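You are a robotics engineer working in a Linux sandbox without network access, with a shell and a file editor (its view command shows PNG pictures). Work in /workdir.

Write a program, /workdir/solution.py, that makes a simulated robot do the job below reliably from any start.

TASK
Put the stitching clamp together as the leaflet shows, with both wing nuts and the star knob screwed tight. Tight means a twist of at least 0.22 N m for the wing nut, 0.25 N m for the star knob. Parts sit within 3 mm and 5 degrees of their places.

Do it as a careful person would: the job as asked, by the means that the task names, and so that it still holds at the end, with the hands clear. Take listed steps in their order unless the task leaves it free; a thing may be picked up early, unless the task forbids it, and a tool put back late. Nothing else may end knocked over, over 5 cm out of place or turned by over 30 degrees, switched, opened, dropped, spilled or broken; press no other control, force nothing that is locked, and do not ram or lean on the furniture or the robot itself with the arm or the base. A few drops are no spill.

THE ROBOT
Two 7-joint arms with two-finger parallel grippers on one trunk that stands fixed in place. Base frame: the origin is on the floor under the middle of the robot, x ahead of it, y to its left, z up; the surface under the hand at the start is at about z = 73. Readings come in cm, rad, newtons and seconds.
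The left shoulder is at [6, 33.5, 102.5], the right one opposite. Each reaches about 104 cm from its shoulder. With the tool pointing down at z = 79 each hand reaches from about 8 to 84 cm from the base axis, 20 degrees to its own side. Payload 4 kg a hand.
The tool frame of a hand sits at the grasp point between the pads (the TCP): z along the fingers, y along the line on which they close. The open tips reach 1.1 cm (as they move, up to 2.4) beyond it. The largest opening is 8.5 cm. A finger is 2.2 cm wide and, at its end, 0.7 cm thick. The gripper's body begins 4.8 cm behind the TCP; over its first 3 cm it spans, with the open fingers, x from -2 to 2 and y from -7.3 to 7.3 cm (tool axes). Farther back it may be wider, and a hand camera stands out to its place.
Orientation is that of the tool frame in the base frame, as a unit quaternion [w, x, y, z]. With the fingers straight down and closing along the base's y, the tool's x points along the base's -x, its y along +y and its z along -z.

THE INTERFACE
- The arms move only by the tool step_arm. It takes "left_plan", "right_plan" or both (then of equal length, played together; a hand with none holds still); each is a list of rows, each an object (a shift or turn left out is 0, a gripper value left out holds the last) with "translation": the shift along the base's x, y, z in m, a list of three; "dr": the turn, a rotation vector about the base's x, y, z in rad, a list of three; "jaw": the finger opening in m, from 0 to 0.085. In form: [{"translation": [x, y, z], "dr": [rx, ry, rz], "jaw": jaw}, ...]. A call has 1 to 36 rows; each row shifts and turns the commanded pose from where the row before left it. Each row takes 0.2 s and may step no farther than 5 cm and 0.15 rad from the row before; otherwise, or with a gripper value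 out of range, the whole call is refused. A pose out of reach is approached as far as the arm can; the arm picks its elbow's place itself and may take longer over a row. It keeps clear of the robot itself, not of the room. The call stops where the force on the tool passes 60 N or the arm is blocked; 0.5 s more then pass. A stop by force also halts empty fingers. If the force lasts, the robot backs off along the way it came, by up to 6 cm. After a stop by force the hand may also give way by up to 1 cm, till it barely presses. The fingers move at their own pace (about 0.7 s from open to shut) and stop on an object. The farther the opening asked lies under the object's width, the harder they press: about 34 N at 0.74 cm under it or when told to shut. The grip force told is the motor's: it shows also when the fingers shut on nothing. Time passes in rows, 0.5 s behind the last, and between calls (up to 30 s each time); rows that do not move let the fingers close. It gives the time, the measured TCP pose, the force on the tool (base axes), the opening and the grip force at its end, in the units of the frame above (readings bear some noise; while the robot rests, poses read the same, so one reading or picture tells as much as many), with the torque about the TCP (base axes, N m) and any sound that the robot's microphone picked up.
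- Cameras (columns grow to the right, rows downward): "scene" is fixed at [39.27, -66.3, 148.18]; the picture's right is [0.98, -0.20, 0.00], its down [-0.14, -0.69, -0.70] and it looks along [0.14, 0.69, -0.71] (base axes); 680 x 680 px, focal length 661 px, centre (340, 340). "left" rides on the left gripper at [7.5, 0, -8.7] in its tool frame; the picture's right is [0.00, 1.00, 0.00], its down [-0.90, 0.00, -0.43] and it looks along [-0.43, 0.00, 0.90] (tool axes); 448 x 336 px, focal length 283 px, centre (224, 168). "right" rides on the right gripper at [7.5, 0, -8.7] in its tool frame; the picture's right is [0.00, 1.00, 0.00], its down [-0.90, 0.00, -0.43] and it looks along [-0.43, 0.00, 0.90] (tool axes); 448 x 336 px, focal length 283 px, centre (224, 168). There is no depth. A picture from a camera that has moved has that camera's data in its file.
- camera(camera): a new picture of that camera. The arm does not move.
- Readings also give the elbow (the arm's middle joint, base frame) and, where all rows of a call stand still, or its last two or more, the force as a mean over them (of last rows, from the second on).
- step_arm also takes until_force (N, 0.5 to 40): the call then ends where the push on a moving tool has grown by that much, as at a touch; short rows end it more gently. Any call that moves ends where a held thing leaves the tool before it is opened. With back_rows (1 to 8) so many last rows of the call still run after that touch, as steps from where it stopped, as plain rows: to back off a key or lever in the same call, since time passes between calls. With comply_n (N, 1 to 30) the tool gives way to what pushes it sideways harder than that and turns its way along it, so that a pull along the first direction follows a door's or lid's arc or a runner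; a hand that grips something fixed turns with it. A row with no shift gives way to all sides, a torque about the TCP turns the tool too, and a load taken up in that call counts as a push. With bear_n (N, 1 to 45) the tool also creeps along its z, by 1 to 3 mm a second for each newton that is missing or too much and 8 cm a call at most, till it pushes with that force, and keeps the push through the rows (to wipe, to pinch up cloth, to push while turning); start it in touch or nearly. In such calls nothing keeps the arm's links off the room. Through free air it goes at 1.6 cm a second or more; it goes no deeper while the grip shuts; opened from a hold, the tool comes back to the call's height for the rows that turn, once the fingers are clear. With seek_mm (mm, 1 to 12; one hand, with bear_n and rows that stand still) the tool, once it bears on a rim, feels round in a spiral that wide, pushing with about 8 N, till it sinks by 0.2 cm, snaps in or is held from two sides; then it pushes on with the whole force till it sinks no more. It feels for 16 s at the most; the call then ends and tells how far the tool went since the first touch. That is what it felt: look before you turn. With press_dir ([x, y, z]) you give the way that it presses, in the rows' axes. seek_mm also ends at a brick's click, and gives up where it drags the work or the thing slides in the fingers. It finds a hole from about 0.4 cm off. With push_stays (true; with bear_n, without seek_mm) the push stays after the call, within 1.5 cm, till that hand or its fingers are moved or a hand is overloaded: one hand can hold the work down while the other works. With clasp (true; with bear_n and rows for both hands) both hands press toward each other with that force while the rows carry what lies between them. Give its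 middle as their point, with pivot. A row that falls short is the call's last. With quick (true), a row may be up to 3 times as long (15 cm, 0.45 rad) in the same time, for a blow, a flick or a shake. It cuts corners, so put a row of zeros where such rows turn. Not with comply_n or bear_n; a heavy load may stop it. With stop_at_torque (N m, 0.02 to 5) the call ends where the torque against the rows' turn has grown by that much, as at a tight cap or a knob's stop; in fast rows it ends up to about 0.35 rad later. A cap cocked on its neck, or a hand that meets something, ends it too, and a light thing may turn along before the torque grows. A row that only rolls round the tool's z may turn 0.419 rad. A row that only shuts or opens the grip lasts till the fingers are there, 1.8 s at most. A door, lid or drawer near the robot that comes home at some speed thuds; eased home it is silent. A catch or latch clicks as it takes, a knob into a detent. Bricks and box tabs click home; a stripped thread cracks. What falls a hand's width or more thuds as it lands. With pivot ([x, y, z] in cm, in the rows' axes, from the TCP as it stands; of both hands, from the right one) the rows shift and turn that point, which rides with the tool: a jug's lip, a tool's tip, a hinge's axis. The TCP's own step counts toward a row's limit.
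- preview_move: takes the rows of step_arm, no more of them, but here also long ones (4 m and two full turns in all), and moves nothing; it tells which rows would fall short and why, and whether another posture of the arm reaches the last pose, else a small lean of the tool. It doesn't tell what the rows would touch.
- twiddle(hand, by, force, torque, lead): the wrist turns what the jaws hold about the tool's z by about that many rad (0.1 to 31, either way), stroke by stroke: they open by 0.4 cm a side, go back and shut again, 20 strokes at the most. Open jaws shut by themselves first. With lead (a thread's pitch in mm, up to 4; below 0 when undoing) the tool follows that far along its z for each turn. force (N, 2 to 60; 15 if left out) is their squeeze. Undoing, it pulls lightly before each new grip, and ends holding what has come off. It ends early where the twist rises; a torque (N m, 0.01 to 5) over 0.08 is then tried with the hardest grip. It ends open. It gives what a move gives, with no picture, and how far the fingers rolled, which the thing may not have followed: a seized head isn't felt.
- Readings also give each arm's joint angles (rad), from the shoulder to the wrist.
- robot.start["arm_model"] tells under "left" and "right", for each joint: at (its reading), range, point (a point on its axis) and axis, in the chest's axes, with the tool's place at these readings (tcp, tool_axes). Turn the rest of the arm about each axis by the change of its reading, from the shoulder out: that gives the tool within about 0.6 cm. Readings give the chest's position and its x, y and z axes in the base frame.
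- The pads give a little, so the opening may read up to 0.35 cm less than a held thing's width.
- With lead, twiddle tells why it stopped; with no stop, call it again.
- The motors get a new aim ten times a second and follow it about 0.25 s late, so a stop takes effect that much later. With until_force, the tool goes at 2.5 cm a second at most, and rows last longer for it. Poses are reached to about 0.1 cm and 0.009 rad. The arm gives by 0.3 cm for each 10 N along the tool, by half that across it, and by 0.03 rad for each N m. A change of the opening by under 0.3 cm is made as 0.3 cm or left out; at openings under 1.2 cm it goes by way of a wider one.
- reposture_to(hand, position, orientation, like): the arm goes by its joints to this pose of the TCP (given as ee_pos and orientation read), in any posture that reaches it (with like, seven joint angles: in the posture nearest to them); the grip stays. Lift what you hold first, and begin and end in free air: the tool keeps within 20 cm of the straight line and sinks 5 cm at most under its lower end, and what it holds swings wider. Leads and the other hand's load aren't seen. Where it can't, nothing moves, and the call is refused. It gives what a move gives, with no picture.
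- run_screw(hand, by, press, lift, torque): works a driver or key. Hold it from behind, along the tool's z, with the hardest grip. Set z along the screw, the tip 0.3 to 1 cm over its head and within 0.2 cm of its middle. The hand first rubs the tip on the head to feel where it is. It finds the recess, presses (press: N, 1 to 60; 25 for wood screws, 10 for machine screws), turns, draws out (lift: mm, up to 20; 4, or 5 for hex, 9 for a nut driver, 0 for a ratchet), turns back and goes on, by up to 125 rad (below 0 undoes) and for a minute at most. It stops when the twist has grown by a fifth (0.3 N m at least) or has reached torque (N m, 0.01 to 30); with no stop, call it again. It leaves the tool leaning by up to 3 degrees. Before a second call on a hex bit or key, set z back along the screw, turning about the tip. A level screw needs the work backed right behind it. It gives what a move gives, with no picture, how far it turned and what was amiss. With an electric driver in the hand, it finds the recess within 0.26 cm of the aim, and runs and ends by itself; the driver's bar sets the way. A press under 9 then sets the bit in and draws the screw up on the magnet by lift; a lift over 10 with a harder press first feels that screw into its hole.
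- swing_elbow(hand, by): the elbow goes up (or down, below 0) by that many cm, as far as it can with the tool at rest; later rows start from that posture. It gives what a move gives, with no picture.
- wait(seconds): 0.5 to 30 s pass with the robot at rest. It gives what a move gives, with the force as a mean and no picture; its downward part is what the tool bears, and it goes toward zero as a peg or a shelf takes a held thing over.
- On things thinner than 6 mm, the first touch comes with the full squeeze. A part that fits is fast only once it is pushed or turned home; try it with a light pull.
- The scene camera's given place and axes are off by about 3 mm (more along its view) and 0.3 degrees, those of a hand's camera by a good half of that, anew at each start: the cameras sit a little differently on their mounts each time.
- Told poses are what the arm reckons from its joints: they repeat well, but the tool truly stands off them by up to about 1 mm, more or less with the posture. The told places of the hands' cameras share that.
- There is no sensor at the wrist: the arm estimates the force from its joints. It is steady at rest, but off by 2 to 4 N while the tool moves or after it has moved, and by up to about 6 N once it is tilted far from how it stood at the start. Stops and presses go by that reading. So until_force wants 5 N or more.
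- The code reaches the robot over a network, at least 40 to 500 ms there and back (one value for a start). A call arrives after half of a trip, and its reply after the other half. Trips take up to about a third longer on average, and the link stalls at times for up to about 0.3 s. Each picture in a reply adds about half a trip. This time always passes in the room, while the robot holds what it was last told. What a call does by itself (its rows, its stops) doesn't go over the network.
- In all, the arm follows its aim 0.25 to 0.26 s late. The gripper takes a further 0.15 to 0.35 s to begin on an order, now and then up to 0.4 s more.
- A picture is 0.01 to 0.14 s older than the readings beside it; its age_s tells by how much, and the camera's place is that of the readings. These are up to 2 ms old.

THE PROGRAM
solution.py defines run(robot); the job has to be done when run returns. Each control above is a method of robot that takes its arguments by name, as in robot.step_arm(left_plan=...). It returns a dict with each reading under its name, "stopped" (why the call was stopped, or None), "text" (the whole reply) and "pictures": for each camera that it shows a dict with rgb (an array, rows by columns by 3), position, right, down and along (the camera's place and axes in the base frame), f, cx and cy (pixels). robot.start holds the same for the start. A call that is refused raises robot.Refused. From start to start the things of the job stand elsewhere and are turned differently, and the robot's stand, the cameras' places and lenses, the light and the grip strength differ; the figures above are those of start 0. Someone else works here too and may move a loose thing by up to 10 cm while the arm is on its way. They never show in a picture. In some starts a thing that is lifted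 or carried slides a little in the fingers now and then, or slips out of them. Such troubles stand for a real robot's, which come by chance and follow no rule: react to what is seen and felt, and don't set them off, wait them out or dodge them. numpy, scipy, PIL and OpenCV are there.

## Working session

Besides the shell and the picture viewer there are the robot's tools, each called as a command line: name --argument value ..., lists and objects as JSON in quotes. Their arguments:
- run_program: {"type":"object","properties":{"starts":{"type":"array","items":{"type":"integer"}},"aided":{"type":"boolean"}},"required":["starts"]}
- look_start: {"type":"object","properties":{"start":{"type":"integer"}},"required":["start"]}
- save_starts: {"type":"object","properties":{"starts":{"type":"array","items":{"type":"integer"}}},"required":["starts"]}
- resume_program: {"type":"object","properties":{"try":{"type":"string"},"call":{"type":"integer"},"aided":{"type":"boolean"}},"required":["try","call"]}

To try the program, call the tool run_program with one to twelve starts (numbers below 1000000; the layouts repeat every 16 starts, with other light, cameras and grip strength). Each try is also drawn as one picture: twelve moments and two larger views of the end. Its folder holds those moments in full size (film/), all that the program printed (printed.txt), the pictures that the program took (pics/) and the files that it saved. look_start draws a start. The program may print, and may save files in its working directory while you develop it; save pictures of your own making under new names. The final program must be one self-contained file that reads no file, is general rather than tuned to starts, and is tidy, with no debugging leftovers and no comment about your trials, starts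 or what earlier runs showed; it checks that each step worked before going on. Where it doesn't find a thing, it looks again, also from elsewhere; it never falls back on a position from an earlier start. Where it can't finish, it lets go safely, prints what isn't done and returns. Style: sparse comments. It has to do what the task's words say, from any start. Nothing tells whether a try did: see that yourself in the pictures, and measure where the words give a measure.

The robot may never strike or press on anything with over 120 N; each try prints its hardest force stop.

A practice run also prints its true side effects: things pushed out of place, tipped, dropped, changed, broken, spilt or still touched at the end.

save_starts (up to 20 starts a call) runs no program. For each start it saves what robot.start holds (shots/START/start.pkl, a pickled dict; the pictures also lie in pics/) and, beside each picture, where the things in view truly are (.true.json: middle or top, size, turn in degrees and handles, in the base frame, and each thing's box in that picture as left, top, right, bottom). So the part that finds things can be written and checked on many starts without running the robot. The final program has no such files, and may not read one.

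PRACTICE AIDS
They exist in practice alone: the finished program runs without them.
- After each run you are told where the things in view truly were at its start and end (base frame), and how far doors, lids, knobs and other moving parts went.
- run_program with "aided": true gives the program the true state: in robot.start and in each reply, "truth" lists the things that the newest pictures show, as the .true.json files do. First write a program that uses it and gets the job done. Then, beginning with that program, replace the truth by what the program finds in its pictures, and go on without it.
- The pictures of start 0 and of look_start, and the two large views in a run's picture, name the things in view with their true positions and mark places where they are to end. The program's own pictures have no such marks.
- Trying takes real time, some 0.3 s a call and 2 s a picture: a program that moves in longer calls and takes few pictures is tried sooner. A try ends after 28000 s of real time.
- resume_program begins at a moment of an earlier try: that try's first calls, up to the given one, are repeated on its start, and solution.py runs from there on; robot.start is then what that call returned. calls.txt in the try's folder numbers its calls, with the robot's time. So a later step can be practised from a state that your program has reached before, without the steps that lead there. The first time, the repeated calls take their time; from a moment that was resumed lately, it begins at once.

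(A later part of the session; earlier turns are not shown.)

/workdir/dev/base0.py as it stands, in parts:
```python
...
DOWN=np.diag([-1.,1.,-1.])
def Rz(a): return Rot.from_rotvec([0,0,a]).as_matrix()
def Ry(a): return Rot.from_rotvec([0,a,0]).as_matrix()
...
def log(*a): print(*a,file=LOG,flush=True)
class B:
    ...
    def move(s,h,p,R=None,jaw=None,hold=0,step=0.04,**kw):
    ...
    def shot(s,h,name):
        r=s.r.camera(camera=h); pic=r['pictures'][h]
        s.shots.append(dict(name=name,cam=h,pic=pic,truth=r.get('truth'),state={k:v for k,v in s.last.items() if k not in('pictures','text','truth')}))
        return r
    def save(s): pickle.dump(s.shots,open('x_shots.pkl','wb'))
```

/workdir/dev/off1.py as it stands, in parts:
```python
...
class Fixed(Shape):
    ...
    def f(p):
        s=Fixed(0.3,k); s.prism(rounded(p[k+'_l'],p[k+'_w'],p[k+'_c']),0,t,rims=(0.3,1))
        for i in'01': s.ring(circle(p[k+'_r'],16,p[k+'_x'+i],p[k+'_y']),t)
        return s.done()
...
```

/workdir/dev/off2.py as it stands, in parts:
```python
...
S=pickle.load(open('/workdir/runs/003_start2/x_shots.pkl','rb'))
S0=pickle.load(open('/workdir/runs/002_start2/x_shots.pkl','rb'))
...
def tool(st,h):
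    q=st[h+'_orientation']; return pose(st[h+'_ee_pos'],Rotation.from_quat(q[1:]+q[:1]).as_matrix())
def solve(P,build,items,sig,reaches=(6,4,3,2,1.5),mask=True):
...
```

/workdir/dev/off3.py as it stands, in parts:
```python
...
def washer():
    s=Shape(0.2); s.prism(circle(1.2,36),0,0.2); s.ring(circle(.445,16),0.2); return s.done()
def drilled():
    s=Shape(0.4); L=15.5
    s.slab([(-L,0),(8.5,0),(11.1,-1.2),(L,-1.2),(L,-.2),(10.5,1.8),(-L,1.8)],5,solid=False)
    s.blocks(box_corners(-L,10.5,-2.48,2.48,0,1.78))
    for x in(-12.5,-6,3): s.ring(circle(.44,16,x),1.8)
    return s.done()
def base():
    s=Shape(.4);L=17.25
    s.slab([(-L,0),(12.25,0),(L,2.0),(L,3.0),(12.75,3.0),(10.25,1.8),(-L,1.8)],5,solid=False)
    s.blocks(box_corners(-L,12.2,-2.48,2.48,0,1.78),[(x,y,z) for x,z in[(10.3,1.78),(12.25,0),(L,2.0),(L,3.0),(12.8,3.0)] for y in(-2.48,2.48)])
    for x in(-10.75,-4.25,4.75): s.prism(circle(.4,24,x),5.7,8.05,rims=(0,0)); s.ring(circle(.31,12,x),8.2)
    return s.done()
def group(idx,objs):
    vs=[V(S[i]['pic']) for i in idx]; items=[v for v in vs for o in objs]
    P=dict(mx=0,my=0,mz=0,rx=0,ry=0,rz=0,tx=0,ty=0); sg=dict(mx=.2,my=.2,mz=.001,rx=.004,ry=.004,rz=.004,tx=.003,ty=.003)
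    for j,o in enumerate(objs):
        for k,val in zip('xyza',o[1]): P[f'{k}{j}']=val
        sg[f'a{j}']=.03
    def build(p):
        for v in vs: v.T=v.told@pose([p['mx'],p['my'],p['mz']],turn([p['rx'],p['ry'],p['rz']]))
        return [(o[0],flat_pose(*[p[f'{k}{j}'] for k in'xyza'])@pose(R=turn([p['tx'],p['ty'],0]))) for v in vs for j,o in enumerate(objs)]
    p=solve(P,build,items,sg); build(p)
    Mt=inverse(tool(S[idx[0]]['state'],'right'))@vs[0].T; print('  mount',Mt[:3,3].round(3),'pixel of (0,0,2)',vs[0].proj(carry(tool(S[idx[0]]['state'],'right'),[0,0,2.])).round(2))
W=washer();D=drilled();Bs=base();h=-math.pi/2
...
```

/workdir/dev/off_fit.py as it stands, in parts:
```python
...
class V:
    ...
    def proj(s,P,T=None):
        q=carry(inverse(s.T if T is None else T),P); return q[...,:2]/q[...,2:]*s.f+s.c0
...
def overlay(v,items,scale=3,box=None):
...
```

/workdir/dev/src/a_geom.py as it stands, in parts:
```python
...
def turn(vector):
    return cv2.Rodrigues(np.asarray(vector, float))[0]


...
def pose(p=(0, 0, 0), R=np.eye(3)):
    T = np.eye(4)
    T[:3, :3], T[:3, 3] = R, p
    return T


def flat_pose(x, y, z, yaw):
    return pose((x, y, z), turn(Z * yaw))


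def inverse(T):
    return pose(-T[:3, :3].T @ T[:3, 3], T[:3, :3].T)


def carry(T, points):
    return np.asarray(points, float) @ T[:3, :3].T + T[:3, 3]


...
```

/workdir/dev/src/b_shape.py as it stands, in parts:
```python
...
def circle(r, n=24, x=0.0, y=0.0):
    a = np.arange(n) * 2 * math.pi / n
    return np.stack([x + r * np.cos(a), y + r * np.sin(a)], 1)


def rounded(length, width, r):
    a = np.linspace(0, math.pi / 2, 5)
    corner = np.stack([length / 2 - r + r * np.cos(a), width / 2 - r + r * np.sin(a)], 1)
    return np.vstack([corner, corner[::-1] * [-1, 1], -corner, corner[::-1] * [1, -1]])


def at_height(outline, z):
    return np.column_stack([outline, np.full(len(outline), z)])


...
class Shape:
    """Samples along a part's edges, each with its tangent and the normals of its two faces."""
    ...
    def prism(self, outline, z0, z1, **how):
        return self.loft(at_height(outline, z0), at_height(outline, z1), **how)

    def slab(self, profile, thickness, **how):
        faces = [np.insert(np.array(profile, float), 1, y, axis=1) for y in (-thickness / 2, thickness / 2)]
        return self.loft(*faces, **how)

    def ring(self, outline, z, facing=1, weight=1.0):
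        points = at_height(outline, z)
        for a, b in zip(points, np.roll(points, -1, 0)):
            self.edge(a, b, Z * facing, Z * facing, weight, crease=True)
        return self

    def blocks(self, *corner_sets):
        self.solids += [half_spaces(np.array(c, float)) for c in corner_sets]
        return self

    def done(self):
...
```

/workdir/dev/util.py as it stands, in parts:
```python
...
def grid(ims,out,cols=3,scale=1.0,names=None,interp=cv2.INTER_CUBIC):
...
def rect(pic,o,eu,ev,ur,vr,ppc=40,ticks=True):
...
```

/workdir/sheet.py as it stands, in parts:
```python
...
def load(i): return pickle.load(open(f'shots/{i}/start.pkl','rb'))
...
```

```bash
cd /workdir/dev; cat > off4.py <<'E'
__name__='x'; src3=open('/workdir/dev/off3.py').read(); exec(src3[:src3.index('def group')])
def projd(s,P,T=None):
    q=carry(inverse(s.T if T is None else T),P); u=q[...,:2]/q[...,2:]
    r2=np.minimum((u*u).sum(-1,keepdims=True),2)
    return u*(1+s.k1*r2)*s.f*(1+s.df)+s.c0+s.dc
V.proj=projd; V.k1=0; V.df=0; V.dc=0
W=washer();D=drilled();Bs=base();h=-math.pi/2
def plate(l,w,c,t,r,x):
    s=Shape(.3); s.prism(rounded(l,w,c),0,t,rims=(0.0,1))
    for i in(-1,1): s.ring(circle(r,16,i*x),t)
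    return s.done()
def group(idx,objs,lens,hand):
    vs=[V(S[i]['pic']) for i in idx]; items=[v for v in vs for o in objs]
    P=dict(mx=0,my=0,mz=0,rx=0,ry=0,rz=0,df=0,k1=0,cx=0,cy=0); sg=dict(mx=.2,my=.2,mz=.001,rx=.006,ry=.006,rz=.006,df=1e-5,k1=1e-5,cx=1e-3,cy=1e-3); sg.update(lens)
    for j,o in enumerate(objs):
        for k,val in zip('xyza',o[1]): P[f'{k}{j}']=val
        sg[f'a{j}']=.03
    def build(p):
        for v in vs: v.T=v.told@pose([p['mx'],p['my'],p['mz']],turn([p['rx'],p['ry'],p['rz']])); v.df=p['df']; v.k1=p['k1']; v.dc=np.array([p['cx'],p['cy']])
        return [(o[0],flat_pose(*[p[f'{k}{j}'] for k in'xyza'])) for v in vs for j,o in enumerate(objs)]
    p=solve(P,build,items,sg); build(p)
    Mt=inverse(tool(S[idx[0]]['state'],hand))@vs[0].T; print('  mount',Mt[:3,3].round(3),'pixel of (0,0,2)',vs[0].proj(carry(tool(S[idx[0]]['state'],hand),[0,0,2.])).round(2))
for lens in({},dict(df=.03),dict(df=.03,k1=.05),dict(df=.03,k1=.05,cx=5,cy=5)):
    print(lens)
    group(range(24,36),[(Bs,[46.6,.4,74.45,h]),(D,[35.6,.6,76.9,h])],lens,'right')
    group(range(36,49),[(plate(5,4.3,.48,.4,.3,1.3),[33.1,27.1,75.3,h]),(plate(12.5,5,.38,.4,.45,3.25),[42.1,27.1,75.3,h]),(plate(12.5,5,.35,3,.45,3.25),[55.2,31.3,74.5,2.744])],lens,'left')
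E
python3 off4.py
```

```text
{}
4564 0.22198976527382355 {'mx': -0.007, 'my': 0.005, 'mz': -0.0, 'rx': -0.001, 'ry': 0.002, 'rz': -0.002, 'df': 0.0, 'k1': -0.0, 'cx': 0.0, 'cy': 0.0, 'x0': 46.578, 'y0': 0.391, 'z0': 74.431, 'a0': -1.569, 'x1': 35.603, 'y1': 0.62, 'z1': 76.893, 'a1': -1.57}
  mount [ 7.625  0.041 -8.777] pixel of (0,0,2) [222.19 215.84]
2568 0.2106817624702899 {'mx': -0.072, 'my': 0.041, 'mz': 0.0, 'rx': 0.001, 'ry': 0.002, 'rz': -0.003, 'df': 0.0, 'k1': 0.0, 'cx': 0.0, 'cy': 0.0, 'x0': 33.192, 'y0': 27.055, 'z0': 75.478, 'a0': -1.571, 'x1': 42.185, 'y1': 27.069, 'z1': 75.442, 'a1': -1.569, 'x2': 55.318, 'y2': 31.279, 'z2': 74.584, 'a2': 2.745}
  mount [ 7.291 -0.089 -8.633] pixel of (0,0,2) [224.64 212.62]
{'df': 0.03}
4561 0.2213670163317603 {'mx': -0.007, 'my': -0.0, 'mz': -0.0, 'rx': -0.001, 'ry': 0.002, 'rz': -0.002, 'df': 0.0, 'k1': -0.0, 'cx': 0.0, 'cy': 0.0, 'x0': 46.578, 'y0': 0.392, 'z0': 74.421, 'a0': -1.569, 'x1': 35.603, 'y1': 0.62, 'z1': 76.883, 'a1': -1.57}
  mount [ 7.629  0.041 -8.774] pixel of (0,0,2) [222.18 215.96]
2570 0.20548306623784357 {'mx': -0.072, 'my': -0.016, 'mz': 0.0, 'rx': 0.0, 'ry': 0.002, 'rz': -0.003, 'df': 0.005, 'k1': 0.0, 'cx': 0.0, 'cy': 0.0, 'x0': 33.192, 'y0': 27.055, 'z0': 75.391, 'a0': -1.571, 'x1': 42.187, 'y1': 27.07, 'z1': 75.356, 'a1': -1.569, 'x2': 55.316, 'y2': 31.278, 'z2': 74.5, 'a2': 2.745}
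  mount [ 7.342 -0.09  -8.608] pixel of (0,0,2) [224.65 213.74]
{'df': 0.03, 'k1': 0.05}
4563 0.22152658137347647 {'mx': -0.007, 'my': -0.0, 'mz': -0.0, 'rx': -0.001, 'ry': 0.002, 'rz': -0.002, 'df': 0.0, 'k1': -0.0, 'cx': 0.0, 'cy': 0.0, 'x0': 46.578, 'y0': 0.392, 'z0': 74.421, 'a0': -1.569, 'x1': 35.603, 'y1': 0.62, 'z1': 76.883, 'a1': -1.57}
  mount [ 7.629  0.042 -8.774] pixel of (0,0,2) [222.18 215.96]
2570 0.20425785569447713 {'mx': -0.073, 'my': -0.016, 'mz': 0.0, 'rx': 0.0, 'ry': 0.002, 'rz': -0.003, 'df': 0.005, 'k1': 0.0, 'cx': 0.0, 'cy': 0.0, 'x0': 33.192, 'y0': 27.055, 'z0': 75.39, 'a0': -1.571, 'x1': 42.187, 'y1': 27.07, 'z1': 75.355, 'a1': -1.569, 'x2': 55.316, 'y2': 31.278, 'z2': 74.499, 'a2': 2.745}
  mount [ 7.342 -0.091 -8.608] pixel of (0,0,2) [224.66 213.74]
{'df': 0.03, 'k1': 0.05, 'cx': 5, 'cy': 5}
4561 0.21996290462513263 {'mx': 0.008, 'my': -0.009, 'mz': -0.0, 'rx': -0.002, 'ry': 0.003, 'rz': -0.002, 'df': 0.002, 'k1': 0.0, 'cx': 0.39, 'cy': 0.538, 'x0': 46.577, 'y0': 0.392, 'z0': 74.377, 'a0': -1.569, 'x1': 35.602, 'y1': 0.618, 'z1': 76.839, 'a1': -1.57}
  mount [ 7.637  0.056 -8.771] pixel of (0,0,2) [222.05 216.34]
2568 0.20256550552990227 {'mx': -0.066, 'my': -0.025, 'mz': -0.0, 'rx': -0.003, 'ry': 0.001, 'rz': -0.003, 'df': 0.01, 'k1': 0.0, 'cx': -0.014, 'cy': 1.47, 'x0': 33.194, 'y0': 27.054, 'z0': 75.294, 'a0': -1.571, 'x1': 42.188, 'y1': 27.07, 'z1': 75.258, 'a1': -1.569, 'x2': 55.317, 'y2': 31.282, 'z2': 74.402, 'a2': 2.745}
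  mount [ 7.349 -0.083 -8.605] pixel of (0,0,2) [224.6  214.71]
```

```bash
cd /workdir/dev; cat > off5.py <<'E'
__name__='x'; exec(open('/workdir/dev/off2.py').read())
for i in [0,3,7,8,9,10,13,16,18,19,21,24,25,28,32,36,37,39,42,45]:
    s=S[i]; Mt=inverse(tool(s['state'],s['cam']))@V(s['pic']).told
    print(i,s['name'],Mt[:3,3].round(2),Mt[:3,2].round(4),Mt[:3,0].round(4),s['pic']['age_s'])
E
python3 off5.py
```

```text
0 fing0.085 [ 7.43  0.09 -8.78] [-0.43  -0.     0.903] [-0.001  1.    -0.   ] 0.083
3 fing0.04 [ 7.43  0.09 -8.77] [-0.43  -0.     0.903] [-0.001  1.    -0.   ] 0.093
7 washer_0_0 [ 7.38  0.09 -8.79] [-0.431 -0.002  0.902] [-0.002  1.     0.001] 0.116
8 washer_-1.2_0 [ 7.55  0.1  -8.76] [-0.43  -0.     0.903] [-0.  1.  0.] 0.101
9 washer_0_0 [ 7.39  0.06 -8.78] [-0.429 -0.001  0.903] [-0.001  1.    -0.   ] 0.114
10 washer_1.2_0 [ 7.41 -0.06 -8.8 ] [-0.43   0.     0.903] [-0.002  1.    -0.002] 0.084
13 nut_1.2_0 [ 7.4   0.01 -8.78] [-0.432 -0.     0.902] [-0.002  1.    -0.001] 0.111
16 nut_0_0 [ 7.54  0.13 -8.79] [-0.43  -0.001  0.903] [0.001 1.    0.001] 0.091
18 spring_-1.2_0 [ 7.65  0.06 -8.74] [-0.43  -0.001  0.903] [0.001 1.    0.001] 0.105
19 spring_0_0 [ 7.49  0.1  -8.74] [-0.431  0.     0.902] [-0.001  1.    -0.001] 0.088
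21 knob_1.2_0 [ 7.4   0.03 -8.8 ] [-0.431  0.001  0.902] [-0.     1.    -0.001] 0.088
24 tip_-1.2_0 [ 7.63  0.05 -8.77] [-0.431 -0.001  0.902] [0.    1.    0.001] 0.11
25 tip_0_0 [ 7.51  0.12 -8.77] [-0.431 -0.001  0.902] [-0.     1.     0.001] 0.105
28 bolts_2.4_0 [ 7.48 -0.06 -8.77] [-0.431 -0.002  0.902] [-0.002  1.     0.001] 0.101
32 dj_-1.2_0 [ 7.63  0.08 -8.76] [-0.431 -0.001  0.902] [-0.     1.     0.001] 0.112
36 pad_0_0 [ 7.33 -0.02 -8.62] [-0.43   0.001  0.903] [ 0.     1.    -0.001] 0.084
37 pad_1.2_0 [ 7.5  -0.13 -8.64] [-0.43  -0.001  0.903] [-0.002  1.     0.   ] 0.113
39 pad_-1.2_0 [ 7.41  0.11 -8.63] [-0.429 -0.     0.903] [-0.001  1.    -0.   ] 0.084
42 shim_-1.2_0 [ 7.36  0.08 -8.62] [-0.429 -0.001  0.903] [-0.002  1.     0.001] 0.096
45 spacer_1.2_0 [ 7.61 -0.09 -8.65] [-0.43  -0.002  0.903] [-0.001  1.     0.001] 0.109
```

```bash
cd /workdir; cat > dev/e3.py <<'E'
def run(robot):
    b=B(robot); t0=time.time()
    def rows(h,rs,**kw):
        try: b.last=robot.step_arm(**{h+'_plan':rs},**kw)
        except robot.Refused as e: log('REFUSED',e); return
        log(' ->',b.last[h+'_ee_pos'],b.last[h+'_orientation'],b.last['stopped'],'F',b.last[h+'_force'],b.last['clock'])
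    def settle(h,n=3):
        for i in range(n):
            b.last=robot.wait(seconds=0.5); log('    wait',b.last[h+'_ee_pos'],b.last[h+'_orientation'],b.last[h+'_force'],b.last['clock'])
    h='right'
    b.move('left',[35,45,105],Rz(1)@DOWN)
    b.move(h,[43,-22,92],Rz(-1.57)@DOWN); settle(h)
    b.move(h,[43,-32,88]); settle(h)
    log('roll'); rows(h,[{'dr':[0,0,-0.4]}]*3); settle(h)
    log('roll+z'); rows(h,[{'dr':[0,0,0.4],'translation':[0,0,-0.0001]}]*3); settle(h,2)
    log(b.last['text'])
    b.cmd[h]=b.pose(h)
    log('eased'); rows(h,[{'translation':[0,d,0]} for d in(.02,.04,.025,.011,.004)]); settle(h,2)
    b.cmd[h]=b.pose(h)
    r=robot.preview_move(right_plan=[{'translation':[0.5,0,0]},{'dr':[0,0,3.0]}]); log({k:v for k,v in r.items() if k!='truth'})
    r=robot.preview_move(right_plan=[{'translation':[0.05,0,0]}]); log({k:v for k,v in r.items() if k!='truth'})
    b.move(h,[43,-33,79],Rz(-1.57)@DOWN)
    b.move(h,[45,-33,79],Rz(-1.57)@DOWN)
    for w,tip in((0.085,1.1),(0.05,2.1),(0.024,2.35),(0.01,2.4)):
        b.move(h,[45,-33,74.5+tip+0.6],jaw=w,hold=3)
        log('touch',w)
        rows(h,[{'translation':[0,0,-0.002]}]*6,until_force=6); settle(h,1)
        if w==0.085: log(b.last['text'])
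        rows(h,[{'translation':[0,0,-0.002]}]*1); 
        rows(h,[{'translation':[0,0,0.02]}]*1+[{}]*2); 
        b.cmd[h]=b.pose(h)
    b.move(h,[43,-5,100],Rz(0)@DOWN,jaw=0.085)
    b.cmd['left']=b.pose('left')
    b.move('left',[43,30,103],Rz(1.57)@Ry(-0.9)@DOWN)
    b.cmd['left']=b.pose('left')
    b.move('left',[43,25,103],Rz(-1.57)@Ry(-0.9)@DOWN)
    for yaw,w in((0,.085),(-1.57,.085),(-1.57,.025)):
        b.move(h,[43,-5,100],Rz(yaw)@DOWN,jaw=w,hold=4); b.shot('left','side'); b.shot('scene','side')
    b.save()
E
cat dev/base0.py dev/e3.py > solution.py
```

```text
(no output)
```

run_program --starts '[2]'

```text
start 2: the program ran to its end; ended at 80 s after 55 calls; force stops 0; side effects: none; picture: runs/004_start2/film.png
truly, at the start (base frame, cm): bolted clamp jaw middle [46.5, 0.4, 78.6], turned -90.0 degrees; spacer block middle [55.1, 31.3, 76.0], turned 157.0 degrees; leather shim middle [42.0, 27.1, 75.5], turned -90.0 degrees; jaw pad middle [33.0, 27.1, 75.5], turned -90.0 degrees; clamp spring middle [47.7, -22.8, 76.2], turned -34.0 degrees; drilled clamp jaw middle [35.5, 0.6, 77.0], turned -90.0 degrees; clamp washer middle [33.0, -21.4, 75.4], turned -90.0 degrees; clamp washer middle [33.0, -26.9, 75.4], turned -90.0 degrees; clamp washer middle [33.0, -32.4, 75.4], turned -90.0 degrees; wing nut middle [40.9, -28.2, 75.5], turned -97.0 degrees; wing nut middle [29.9, -36.8, 74.0], turned 169.0 degrees; star knob middle [55.6, -24.8, 75.7], turned 30.0 degrees; stitching clamp work board middle [42.5, -0.4, 74.9], turned -90.0 degrees; stitching clamp leaflet middle [72.5, -2.9, 86.3], turned -93.0 degrees
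truly, at the end (base frame, cm): bolted clamp jaw middle [46.5, 0.4, 78.6], turned -90.0 degrees; spacer block middle [55.1, 31.3, 76.0], turned 157.0 degrees; leather shim middle [42.0, 27.1, 75.5], turned -90.0 degrees; jaw pad middle [33.0, 27.1, 75.5], turned -90.0 degrees; clamp spring middle [47.7, -22.8, 76.2], turned -34.0 degrees; drilled clamp jaw middle [35.5, 0.6, 77.0], turned -90.0 degrees; clamp washer middle [33.0, -21.4, 75.4], turned -90.0 degrees; clamp washer middle [33.0, -26.9, 75.4], turned -90.0 degrees; clamp washer middle [33.0, -32.4, 75.4], turned -90.0 degrees; wing nut middle [40.9, -28.2, 75.5], turned -97.0 degrees; wing nut middle [29.9, -36.8, 74.0], turned 169.0 degrees; star knob middle [55.6, -24.8, 75.7], turned 30.0 degrees; stitching clamp work board middle [42.5, -0.4, 74.9], turned -90.0 degrees; stitching clamp leaflet middle [72.5, -2.9, 86.3], turned -93.0 degrees
```

```bash
cd /workdir; cut -c1-600 runs/004*/log.txt | grep -v -E "^(left_|chest|right_(joint|elbow|width|finger|orient|ee))"
```

```text
left [ 35.  45. 105.] err [-0.04  0.03 -0.05] [-0.002 -0.001  0.002] None F [0.8, -2.0, -0.3] w 8.51 0.0 t 2.5 q7 2.527
right [ 43. -22.  92.] err [ 0.   -0.01 -0.01] [-0.003 -0.    -0.004] None F [-0.9, -0.2, -1.8] w 8.51 0.3 t 5.5 q7 0.972
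    wait [43.03, -22.03, 92.02] [0.001, 0.708, 0.706, -0.001] [-0.7, -0.2, -1.8] 6.7
    wait [43.03, -22.03, 92.02] [0.001, 0.708, 0.706, -0.001] [-0.7, -0.2, -1.7] 7.9
    wait [43.03, -22.03, 92.02] [0.001, 0.707, 0.707, -0.001] [-0.7, -0.2, -1.7] 9.1
right [ 43. -32.  88.] err [-0.01 -0.02 -0.06] [ 0.001 -0.001 -0.002] None F [-1.7, 0.5, -1.3] w 8.51 0.0 t 10.4 q7 1.197
    wait [42.98, -32.03, 88.02] [0.001, 0.708, 0.706, 0.0] [-1.4, 0.3, -1.8] 11.6
    wait [42.98, -32.03, 88.02] [0.001, 0.708, 0.706, -0.001] [-1.4, 0.2, -1.8] 12.7
    wait [42.98, -32.03, 88.02] [0.001, 0.708, 0.706, -0.001] [-1.4, 0.2, -1.8] 13.9
roll
 -> [43.06, -31.97, 87.98] [-0.002, 0.983, 0.181, 0.001] None F [-2.1, -1.2, -0.2] 15.6
    wait [43.04, -32.0, 87.96] [-0.001, 0.983, 0.183, 0.0] [-2.2, -1.0, -0.2] 16.8
    wait [43.04, -32.01, 87.96] [-0.001, 0.983, 0.183, 0.0] [-2.2, -1.0, -0.1] 17.9
    wait [43.04, -32.01, 87.96] [-0.001, 0.983, 0.183, 0.0] [-2.3, -0.9, -0.1] 19.1
roll+z
 -> [43.02, -32.0, 87.93] [0.002, 0.706, 0.708, -0.002] None F [-0.6, -1.0, -2.2] 20.6
    wait [43.02, -32.04, 87.97] [0.001, 0.708, 0.706, -0.002] [-0.3, -1.1, -2.0] 21.8
    wait [43.02, -32.04, 87.97] [0.001, 0.708, 0.706, -0.002] [-0.3, -1.2, -2.1] 23.0
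clock: 23.0
right_force: [-0.3, -1.2, -2.1]
right_mean force: [-0.26, -1.18, -2.06]
right_wrist_torque: [0.19, 0.08, 0.1]
eased
 -> [43.0, -21.98, 87.94] [0.001, 0.708, 0.706, -0.002] None F [0.1, -2.2, -1.0] 24.7
    wait [43.0, -22.02, 87.94] [0.001, 0.708, 0.706, -0.002] [0.1, -2.2, -1.1] 25.9
    wait [43.0, -22.02, 87.94] [0.001, 0.708, 0.706, -0.002] [0.1, -2.3, -1.0] 27.1
{'stopped': None, 'text': 'right hand would fall short: row 1, 2 (row 1: joint 4 at its end (1 is at the shoulder); short by 16.2 cm and 0.0 rad; no clear posture reaches the last pose from here)', 'right hand would fall short': 'row 1, 2 (row 1: joint 4 at its end (1 is at the shoulder); short by 16.2 cm and 0.0 rad; no clear posture reaches the last pose from here)', 'pictures': {}}
{'stopped': None, 'text': 'every row is in reach', 'every row is in reach': '', 'pictures': {}}
right [ 43. -33.  79.] err [0.01 0.   0.02] [ 0.006  0.    -0.004] None F [-1.2, -1.2, -1.0] w 8.51 0.0 t 29.1 q7 1.059
right [ 45. -33.  79.] err [-0.01 -0.04  0.05] [ 0.003  0.    -0.001] None F [-0.5, -1.2, -2.2] w 8.51 0.1 t 30.0 q7 1.077
right [ 45.  -33.   76.2] err [-0.02  0.    0.07] [ 0.004 -0.001 -0.004] None F [-1.0, -2.0, -2.4] w 8.51 0.2 t 31.5 q7 1.033
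touch 0.085
 -> [45.01, -33.0, 75.59] [-0.001, 0.707, 0.707, 0.001] stopped in row 6 (right hand): the force on the tool changed by as much as was asked; the commanded pose now lies on the row's line, as far along as the tool got F [-1.4, -1.1, -1.7] 33.5
    wait [45.02, -33.01, 75.6] [-0.001, 0.708, 0.706, 0.001] [-1.4, -1.2, -2.0] 34.6
clock: 34.6
right_force: [-1.4, -1.2, -2.0]
right_mean force: [-1.42, -1.12, -1.95]
right_wrist_torque: [0.24, -0.15, 0.15]
 -> [45.02, -33.01, 75.59] [-0.001, 0.708, 0.706, 0.001] None F [-2.0, -1.4, 2.1] 35.5
 -> [44.99, -32.98, 77.37] [-0.001, 0.708, 0.706, 0.002] None F [-3.6, -0.7, -3.3] 36.8
right [ 45.  -33.   77.2] err [0.01 0.02 0.04] [-0.001 -0.001  0.01 ] None F [-2.9, 0.1, -2.5] w 5.04 0.0 t 38.3 q7 1.052
touch 0.05
 -> [45.03, -33.02, 76.58] [0.0, 0.704, 0.71, 0.002] stopped in row 5 (right hand): the force on the tool changed by as much as was asked; the commanded pose now lies on the row's line, as far along as the tool got F [-2.9, -0.6, -0.3] 40.0
    wait [45.03, -33.03, 76.59] [0.0, 0.705, 0.71, 0.002] [-3.1, -0.6, -0.7] 41.1
 -> [45.05, -33.03, 76.57] [0.0, 0.705, 0.71, 0.001] None F [-3.5, -0.7, 3.6] 42.0
 -> [45.01, -33.05, 78.39] [0.0, 0.705, 0.71, 0.002] None F [-2.9, 0.9, -1.7] 43.4
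right [ 45.   -33.    77.45] err [ 0.01  0.03 -0.05] [0. 0. 0.] None F [-2.0, -1.0, -2.8] w 2.44 0.1 t 44.9 q7 1.056
touch 0.024
 -> [45.09, -32.92, 76.88] [0.0, 0.704, 0.71, 0.002] stopped in row 5 (right hand): the force on the tool changed by as much as was asked; the commanded pose now lies on the row's line, as far along as the tool got F [-1.7, -1.1, -1.3] 46.7
    wait [45.08, -32.95, 76.88] [0.0, 0.705, 0.71, 0.002] [-1.8, -1.3, -1.7] 47.9
 -> [45.09, -32.94, 76.87] [0.0, 0.705, 0.71, 0.001] None F [-2.4, -1.4, 2.6] 48.8
 -> [45.03, -32.99, 78.65] [0.0, 0.705, 0.71, 0.002] None F [0.7, -1.3, -2.4] 50.1
right [ 45.  -33.   77.5] err [-0.05  0.02  0.02] [0. 0. 0.] None F [-0.7, -0.2, -2.5] w 0.99 0.1 t 51.6 q7 1.056
touch 0.01
 -> [45.01, -32.93, 76.94] [0.0, 0.704, 0.71, 0.002] stopped in row 6 (right hand): the force on the tool changed by as much as was asked; the commanded pose now lies on the row's line, as far along as the tool got F [0.2, -0.7, -1.1] 53.4
    wait [45.0, -32.95, 76.94] [0.0, 0.705, 0.71, 0.002] [0.2, -1.0, -1.6] 54.6
 -> [45.01, -32.95, 76.94] [0.0, 0.705, 0.71, 0.001] None F [-0.4, -1.1, 2.4] 55.5
 -> [44.94, -33.02, 78.71] [0.0, 0.705, 0.71, 0.002] None F [-1.1, -0.7, -0.8] 56.8
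right [ 43.  -5. 100.] err [ 0.02  0.02 -0.06] [0.    0.002 0.002] None F [-0.6, -1.6, -2.1] w 8.51 0.1 t 59.9 q7 2.021
left [ 43.  30. 103.] err [ 0.05 -0.07  0.09] [ 0.003 -0.002  0.001] None F [1.0, -2.0, -0.5] w 8.51 0.1 t 62.8 q7 0.635
left [ 43.  25. 103.] err [-0.07  0.28  0.06] [0.004 0.001 0.171] None F [-0.1, -1.3, 1.7] w 8.51 0.0 t 70.3 q7 3.061
right [ 43.  -5. 100.] err [ 0.05 -0.05 -0.07] [ 0.     0.002 -0.002] None F [-0.7, -0.3, -0.4] w 8.51 0.1 t 72.0 q7 2.018
right [ 43.  -5. 100.] err [ 0.11 -0.02 -0.07] [-0.001  0.004  0.002] None F [-0.3, -1.1, -2.9] w 8.51 0.1 t 76.5 q7 0.665
right [ 43.  -5. 100.] err [ 0.11 -0.01 -0.06] [-0.003  0.006 -0.004] None F [-1.0, -1.3, -2.7] w 2.49 0.0 t 79.5 q7 0.663
```

```bash
cd /workdir; python3 - <<'E'
import sys; sys.path.insert(0,'dev')
from util import *
from scipy.spatial.transform import Rotation as Rot
S=pickle.load(open('runs/004_start2/x_shots.pkl','rb'))
ims=[]
for s,ax in((S[0],0),(S[2],1),(S[4],1),(S[1],1),(S[3],0)):
    st=s['state'];q=st['right_orientation'];R=Rot.from_quat(q[1:]+q[:1]).as_matrix()
    ims.append((255*(rect(s['pic'],st['right_ee_pos'],R[:,ax],-R[:,2],(-13,13),(-4,24),19)/255.)**.55).astype('u1'))
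grid(ims,'v/a.png',3,1)
E
```

```text
(no output)
```

View /workdir/v/a.png

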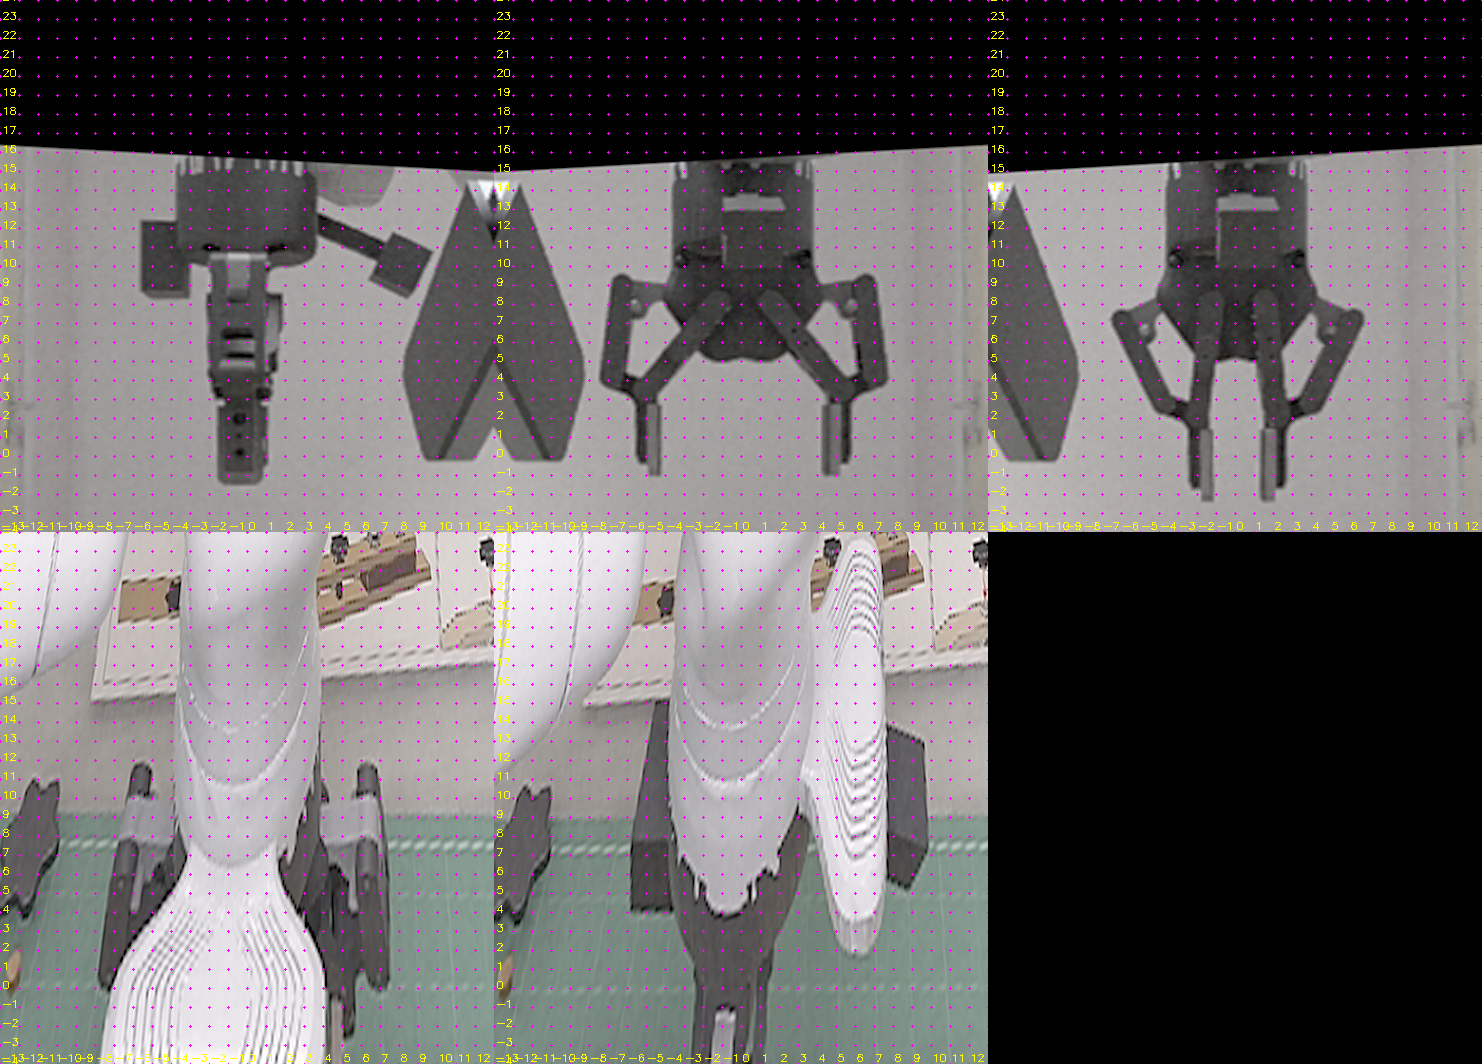

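```bash
cd /workdir; python3 - <<'E'
import sys; sys.path.insert(0,'dev')
from util import *
S={n:p for n,p,t in pickle.load(open('runs/002_start2/x_shots.pkl','rb'))}
def g(im): return (255*(im/255.)**.6).astype('u1')
a=np.radians(-97); e=np.array([np.cos(a),np.sin(a),0]); n=np.array([-e[1],e[0],0])
c=np.array([40.98,-28.18,74.45])
ims=[g(rect(S[k],c-0.16*n*np.sign(n[0]),e,(0,0,1),(-2.5,2.5),(-1,3),100)) for k in('s_spring','washer')]
a=np.radians(169); e=np.array([np.cos(a),np.sin(a),0]); n=np.array([-e[1],e[0],0])
ims+=[g(rect(S['washer'],np.array([29.98,-36.78,72.95])+.16*n*np.sign(n[1]),e,(0,0,1),(-2.5,2.5),(-1,3),100))]
ims+=[g(rect(S['knob'],(55.68,-24.78,76.85),(1,0,0),(0,1,0),(-2.5,2.5),(-2.5,2.5),80))]
ims+=[g(rect(S['s_knob'],(55.68,-24.78,74.45),(0,-1,0),(0,0,1),(-2.5,2.5),(-1.5,3.5),80))]
ims+=[g(rect(S['s_spring'],(47.78,-22.78,74.45),(0,-1,0),(0,0,1),(-2.5,2.5),(-1,4),80))]
grid(ims,'v/a.png',3,1)
E
```

```text
(no output)
```

View /workdir/v/a.png

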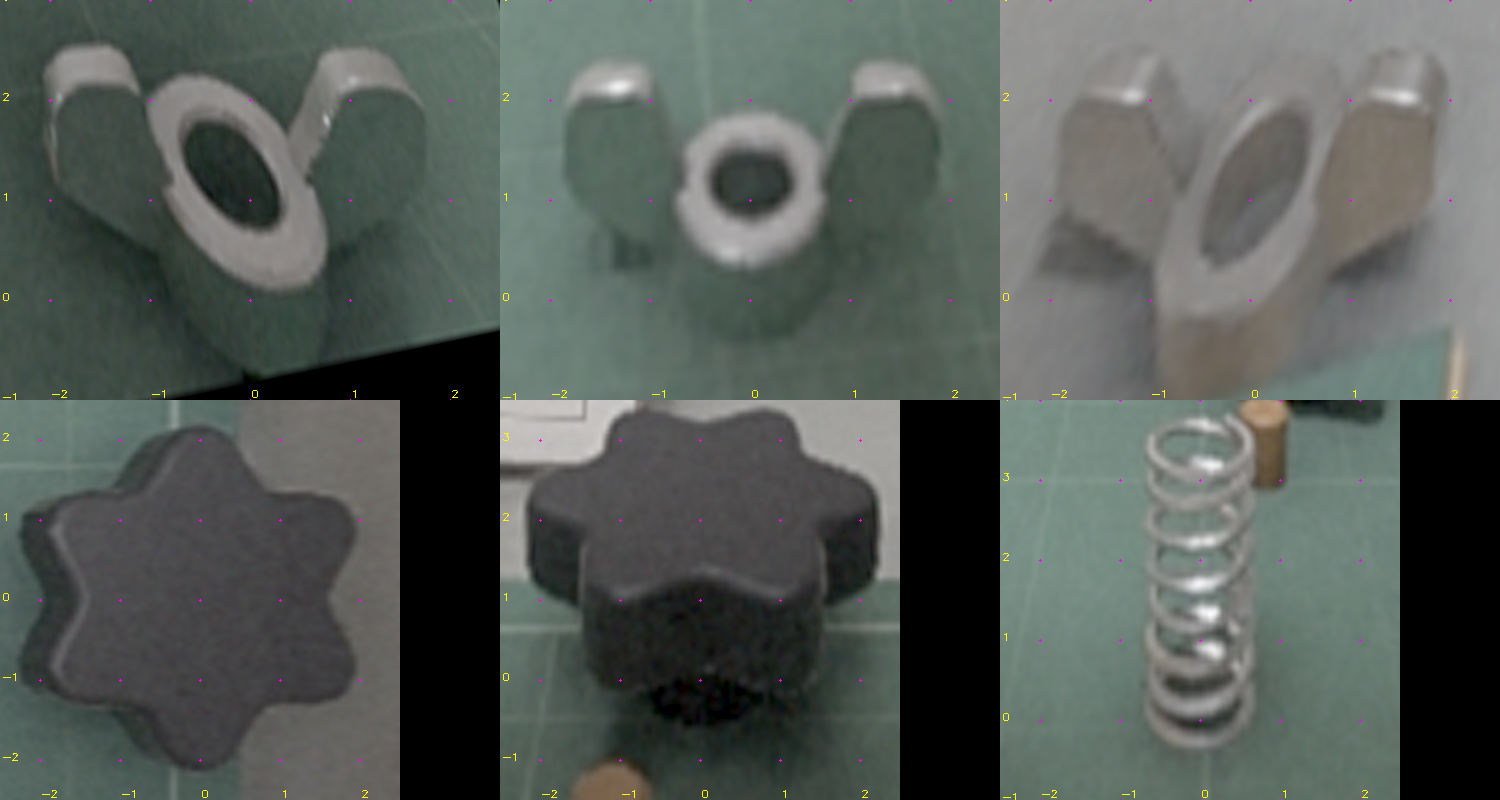

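```bash
cd /workdir/dev; cat > off6.py <<'E'
__name__='x'; exec(open('/workdir/dev/off2.py').read())
P0={n:p for n,p,t in S0}
def mk(pics):
    vs=[V(p) for p in pics]
    for v in vs: v.T=v.told@M
    return vs
def nut(p):
    s=Fixed(.12,'n'); s.prism(circle(p['R'],24),0,p['h']); s.ring(circle(p['r'],16),p['h'])
    for g in(-1,1): s.slab([(g*x,z) for x,z in[(.7,p['z0']),(p['x1'],p['z1']),(p['x2'],p['z2']),(p['x3'],p['z3']),(p['x4'],2.0),(p['x5'],2.0),(.68,p['h'])]],p['t'])
    return s.done()
def knob(p):
    s=Fixed(.15,'k'); a=np.arange(60)*2*np.pi/60; r=p['r0']+p['r1']*np.cos(6*a)+p['r2']*np.cos(12*a)
    s.prism(np.stack([r*np.cos(a),r*np.sin(a)],1),p['h'],p['H'],solid=False); s.prism(circle(p['R'],24),0,p['h'])
    for k in range(3): s.blocks(np.vstack([carry(flat_pose(0,0,0,k*np.pi/3),at_height(np.array([(2.2,0),(2.0,.42),(1.35,.75),(-1.35,.75),(-2.0,.42),(-2.2,0),(-2.0,-.42),(-1.35,-.75),(1.35,-.75),(2.0,-.42)]),z)) for z in(p['h'],p['H'])]))
    return s.done()
ims=[]
for f,P,c,pics in((nut,dict(R=.75,h=1.05,r=.42,z0=.25,x1=1.75,z1=.9,x2=1.88,z2=1.35,x3=1.8,z3=1.78,x4=1.55,x5=1.15,t=.32),(40.98,-28.18,74.5,math.radians(-97)),[P0[k] for k in('s_spring','nut','spring','washer','s_nut')]+[S[i]['pic'] for i in(7,8,13,14,16,17,18)]),
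    (knob,dict(r0=1.93,r1=.3,r2=0,h=1.1,H=2.4,R=.9),(55.68,-24.78,74.5,math.radians(30)),[P0[k] for k in('s_spring','s_knob','knob','s_bj','spring')]+[S[i]['pic'] for i in(21,22,23,25)])):
    vs=mk(pics); P.update(zip('xyza',c))
    def build(p): sh=f(p); return [(sh,flat_pose(p['x'],p['y'],p['z'],p['a']))]*len(vs)
    p=solve(P,build,vs,dict({k:.08 for k in P},a=.05,z=.02),reaches=(4,3,2,1.5,1.5))
    B=build(p); ims+=[overlay(v,[b],4,380) for v,b in zip(vs[:4],B)]
grid(ims,'/workdir/v/a.png',4,1)
E
python3 off6.py
```

```text
1580 0.4387970241537381 {'R': 0.793, 'h': 0.951, 'r': 0.433, 'z0': 0.254, 'x1': 1.835, 'z1': 0.955, 'x2': 1.865, 'z2': 1.347, 'x3': 1.873, 'z3': 1.768, 'x4': 1.621, 'x5': 1.04, 't': 0.313, 'x': 41.017, 'y': -28.147, 'z': 74.544, 'a': -1.697}
1408 0.3538529852569263 {'r0': 1.887, 'r1': 0.292, 'r2': 0.013, 'h': 1.345, 'H': 2.35, 'R': 0.78, 'x': 55.69, 'y': -24.767, 'z': 74.524, 'a': 0.524}
```

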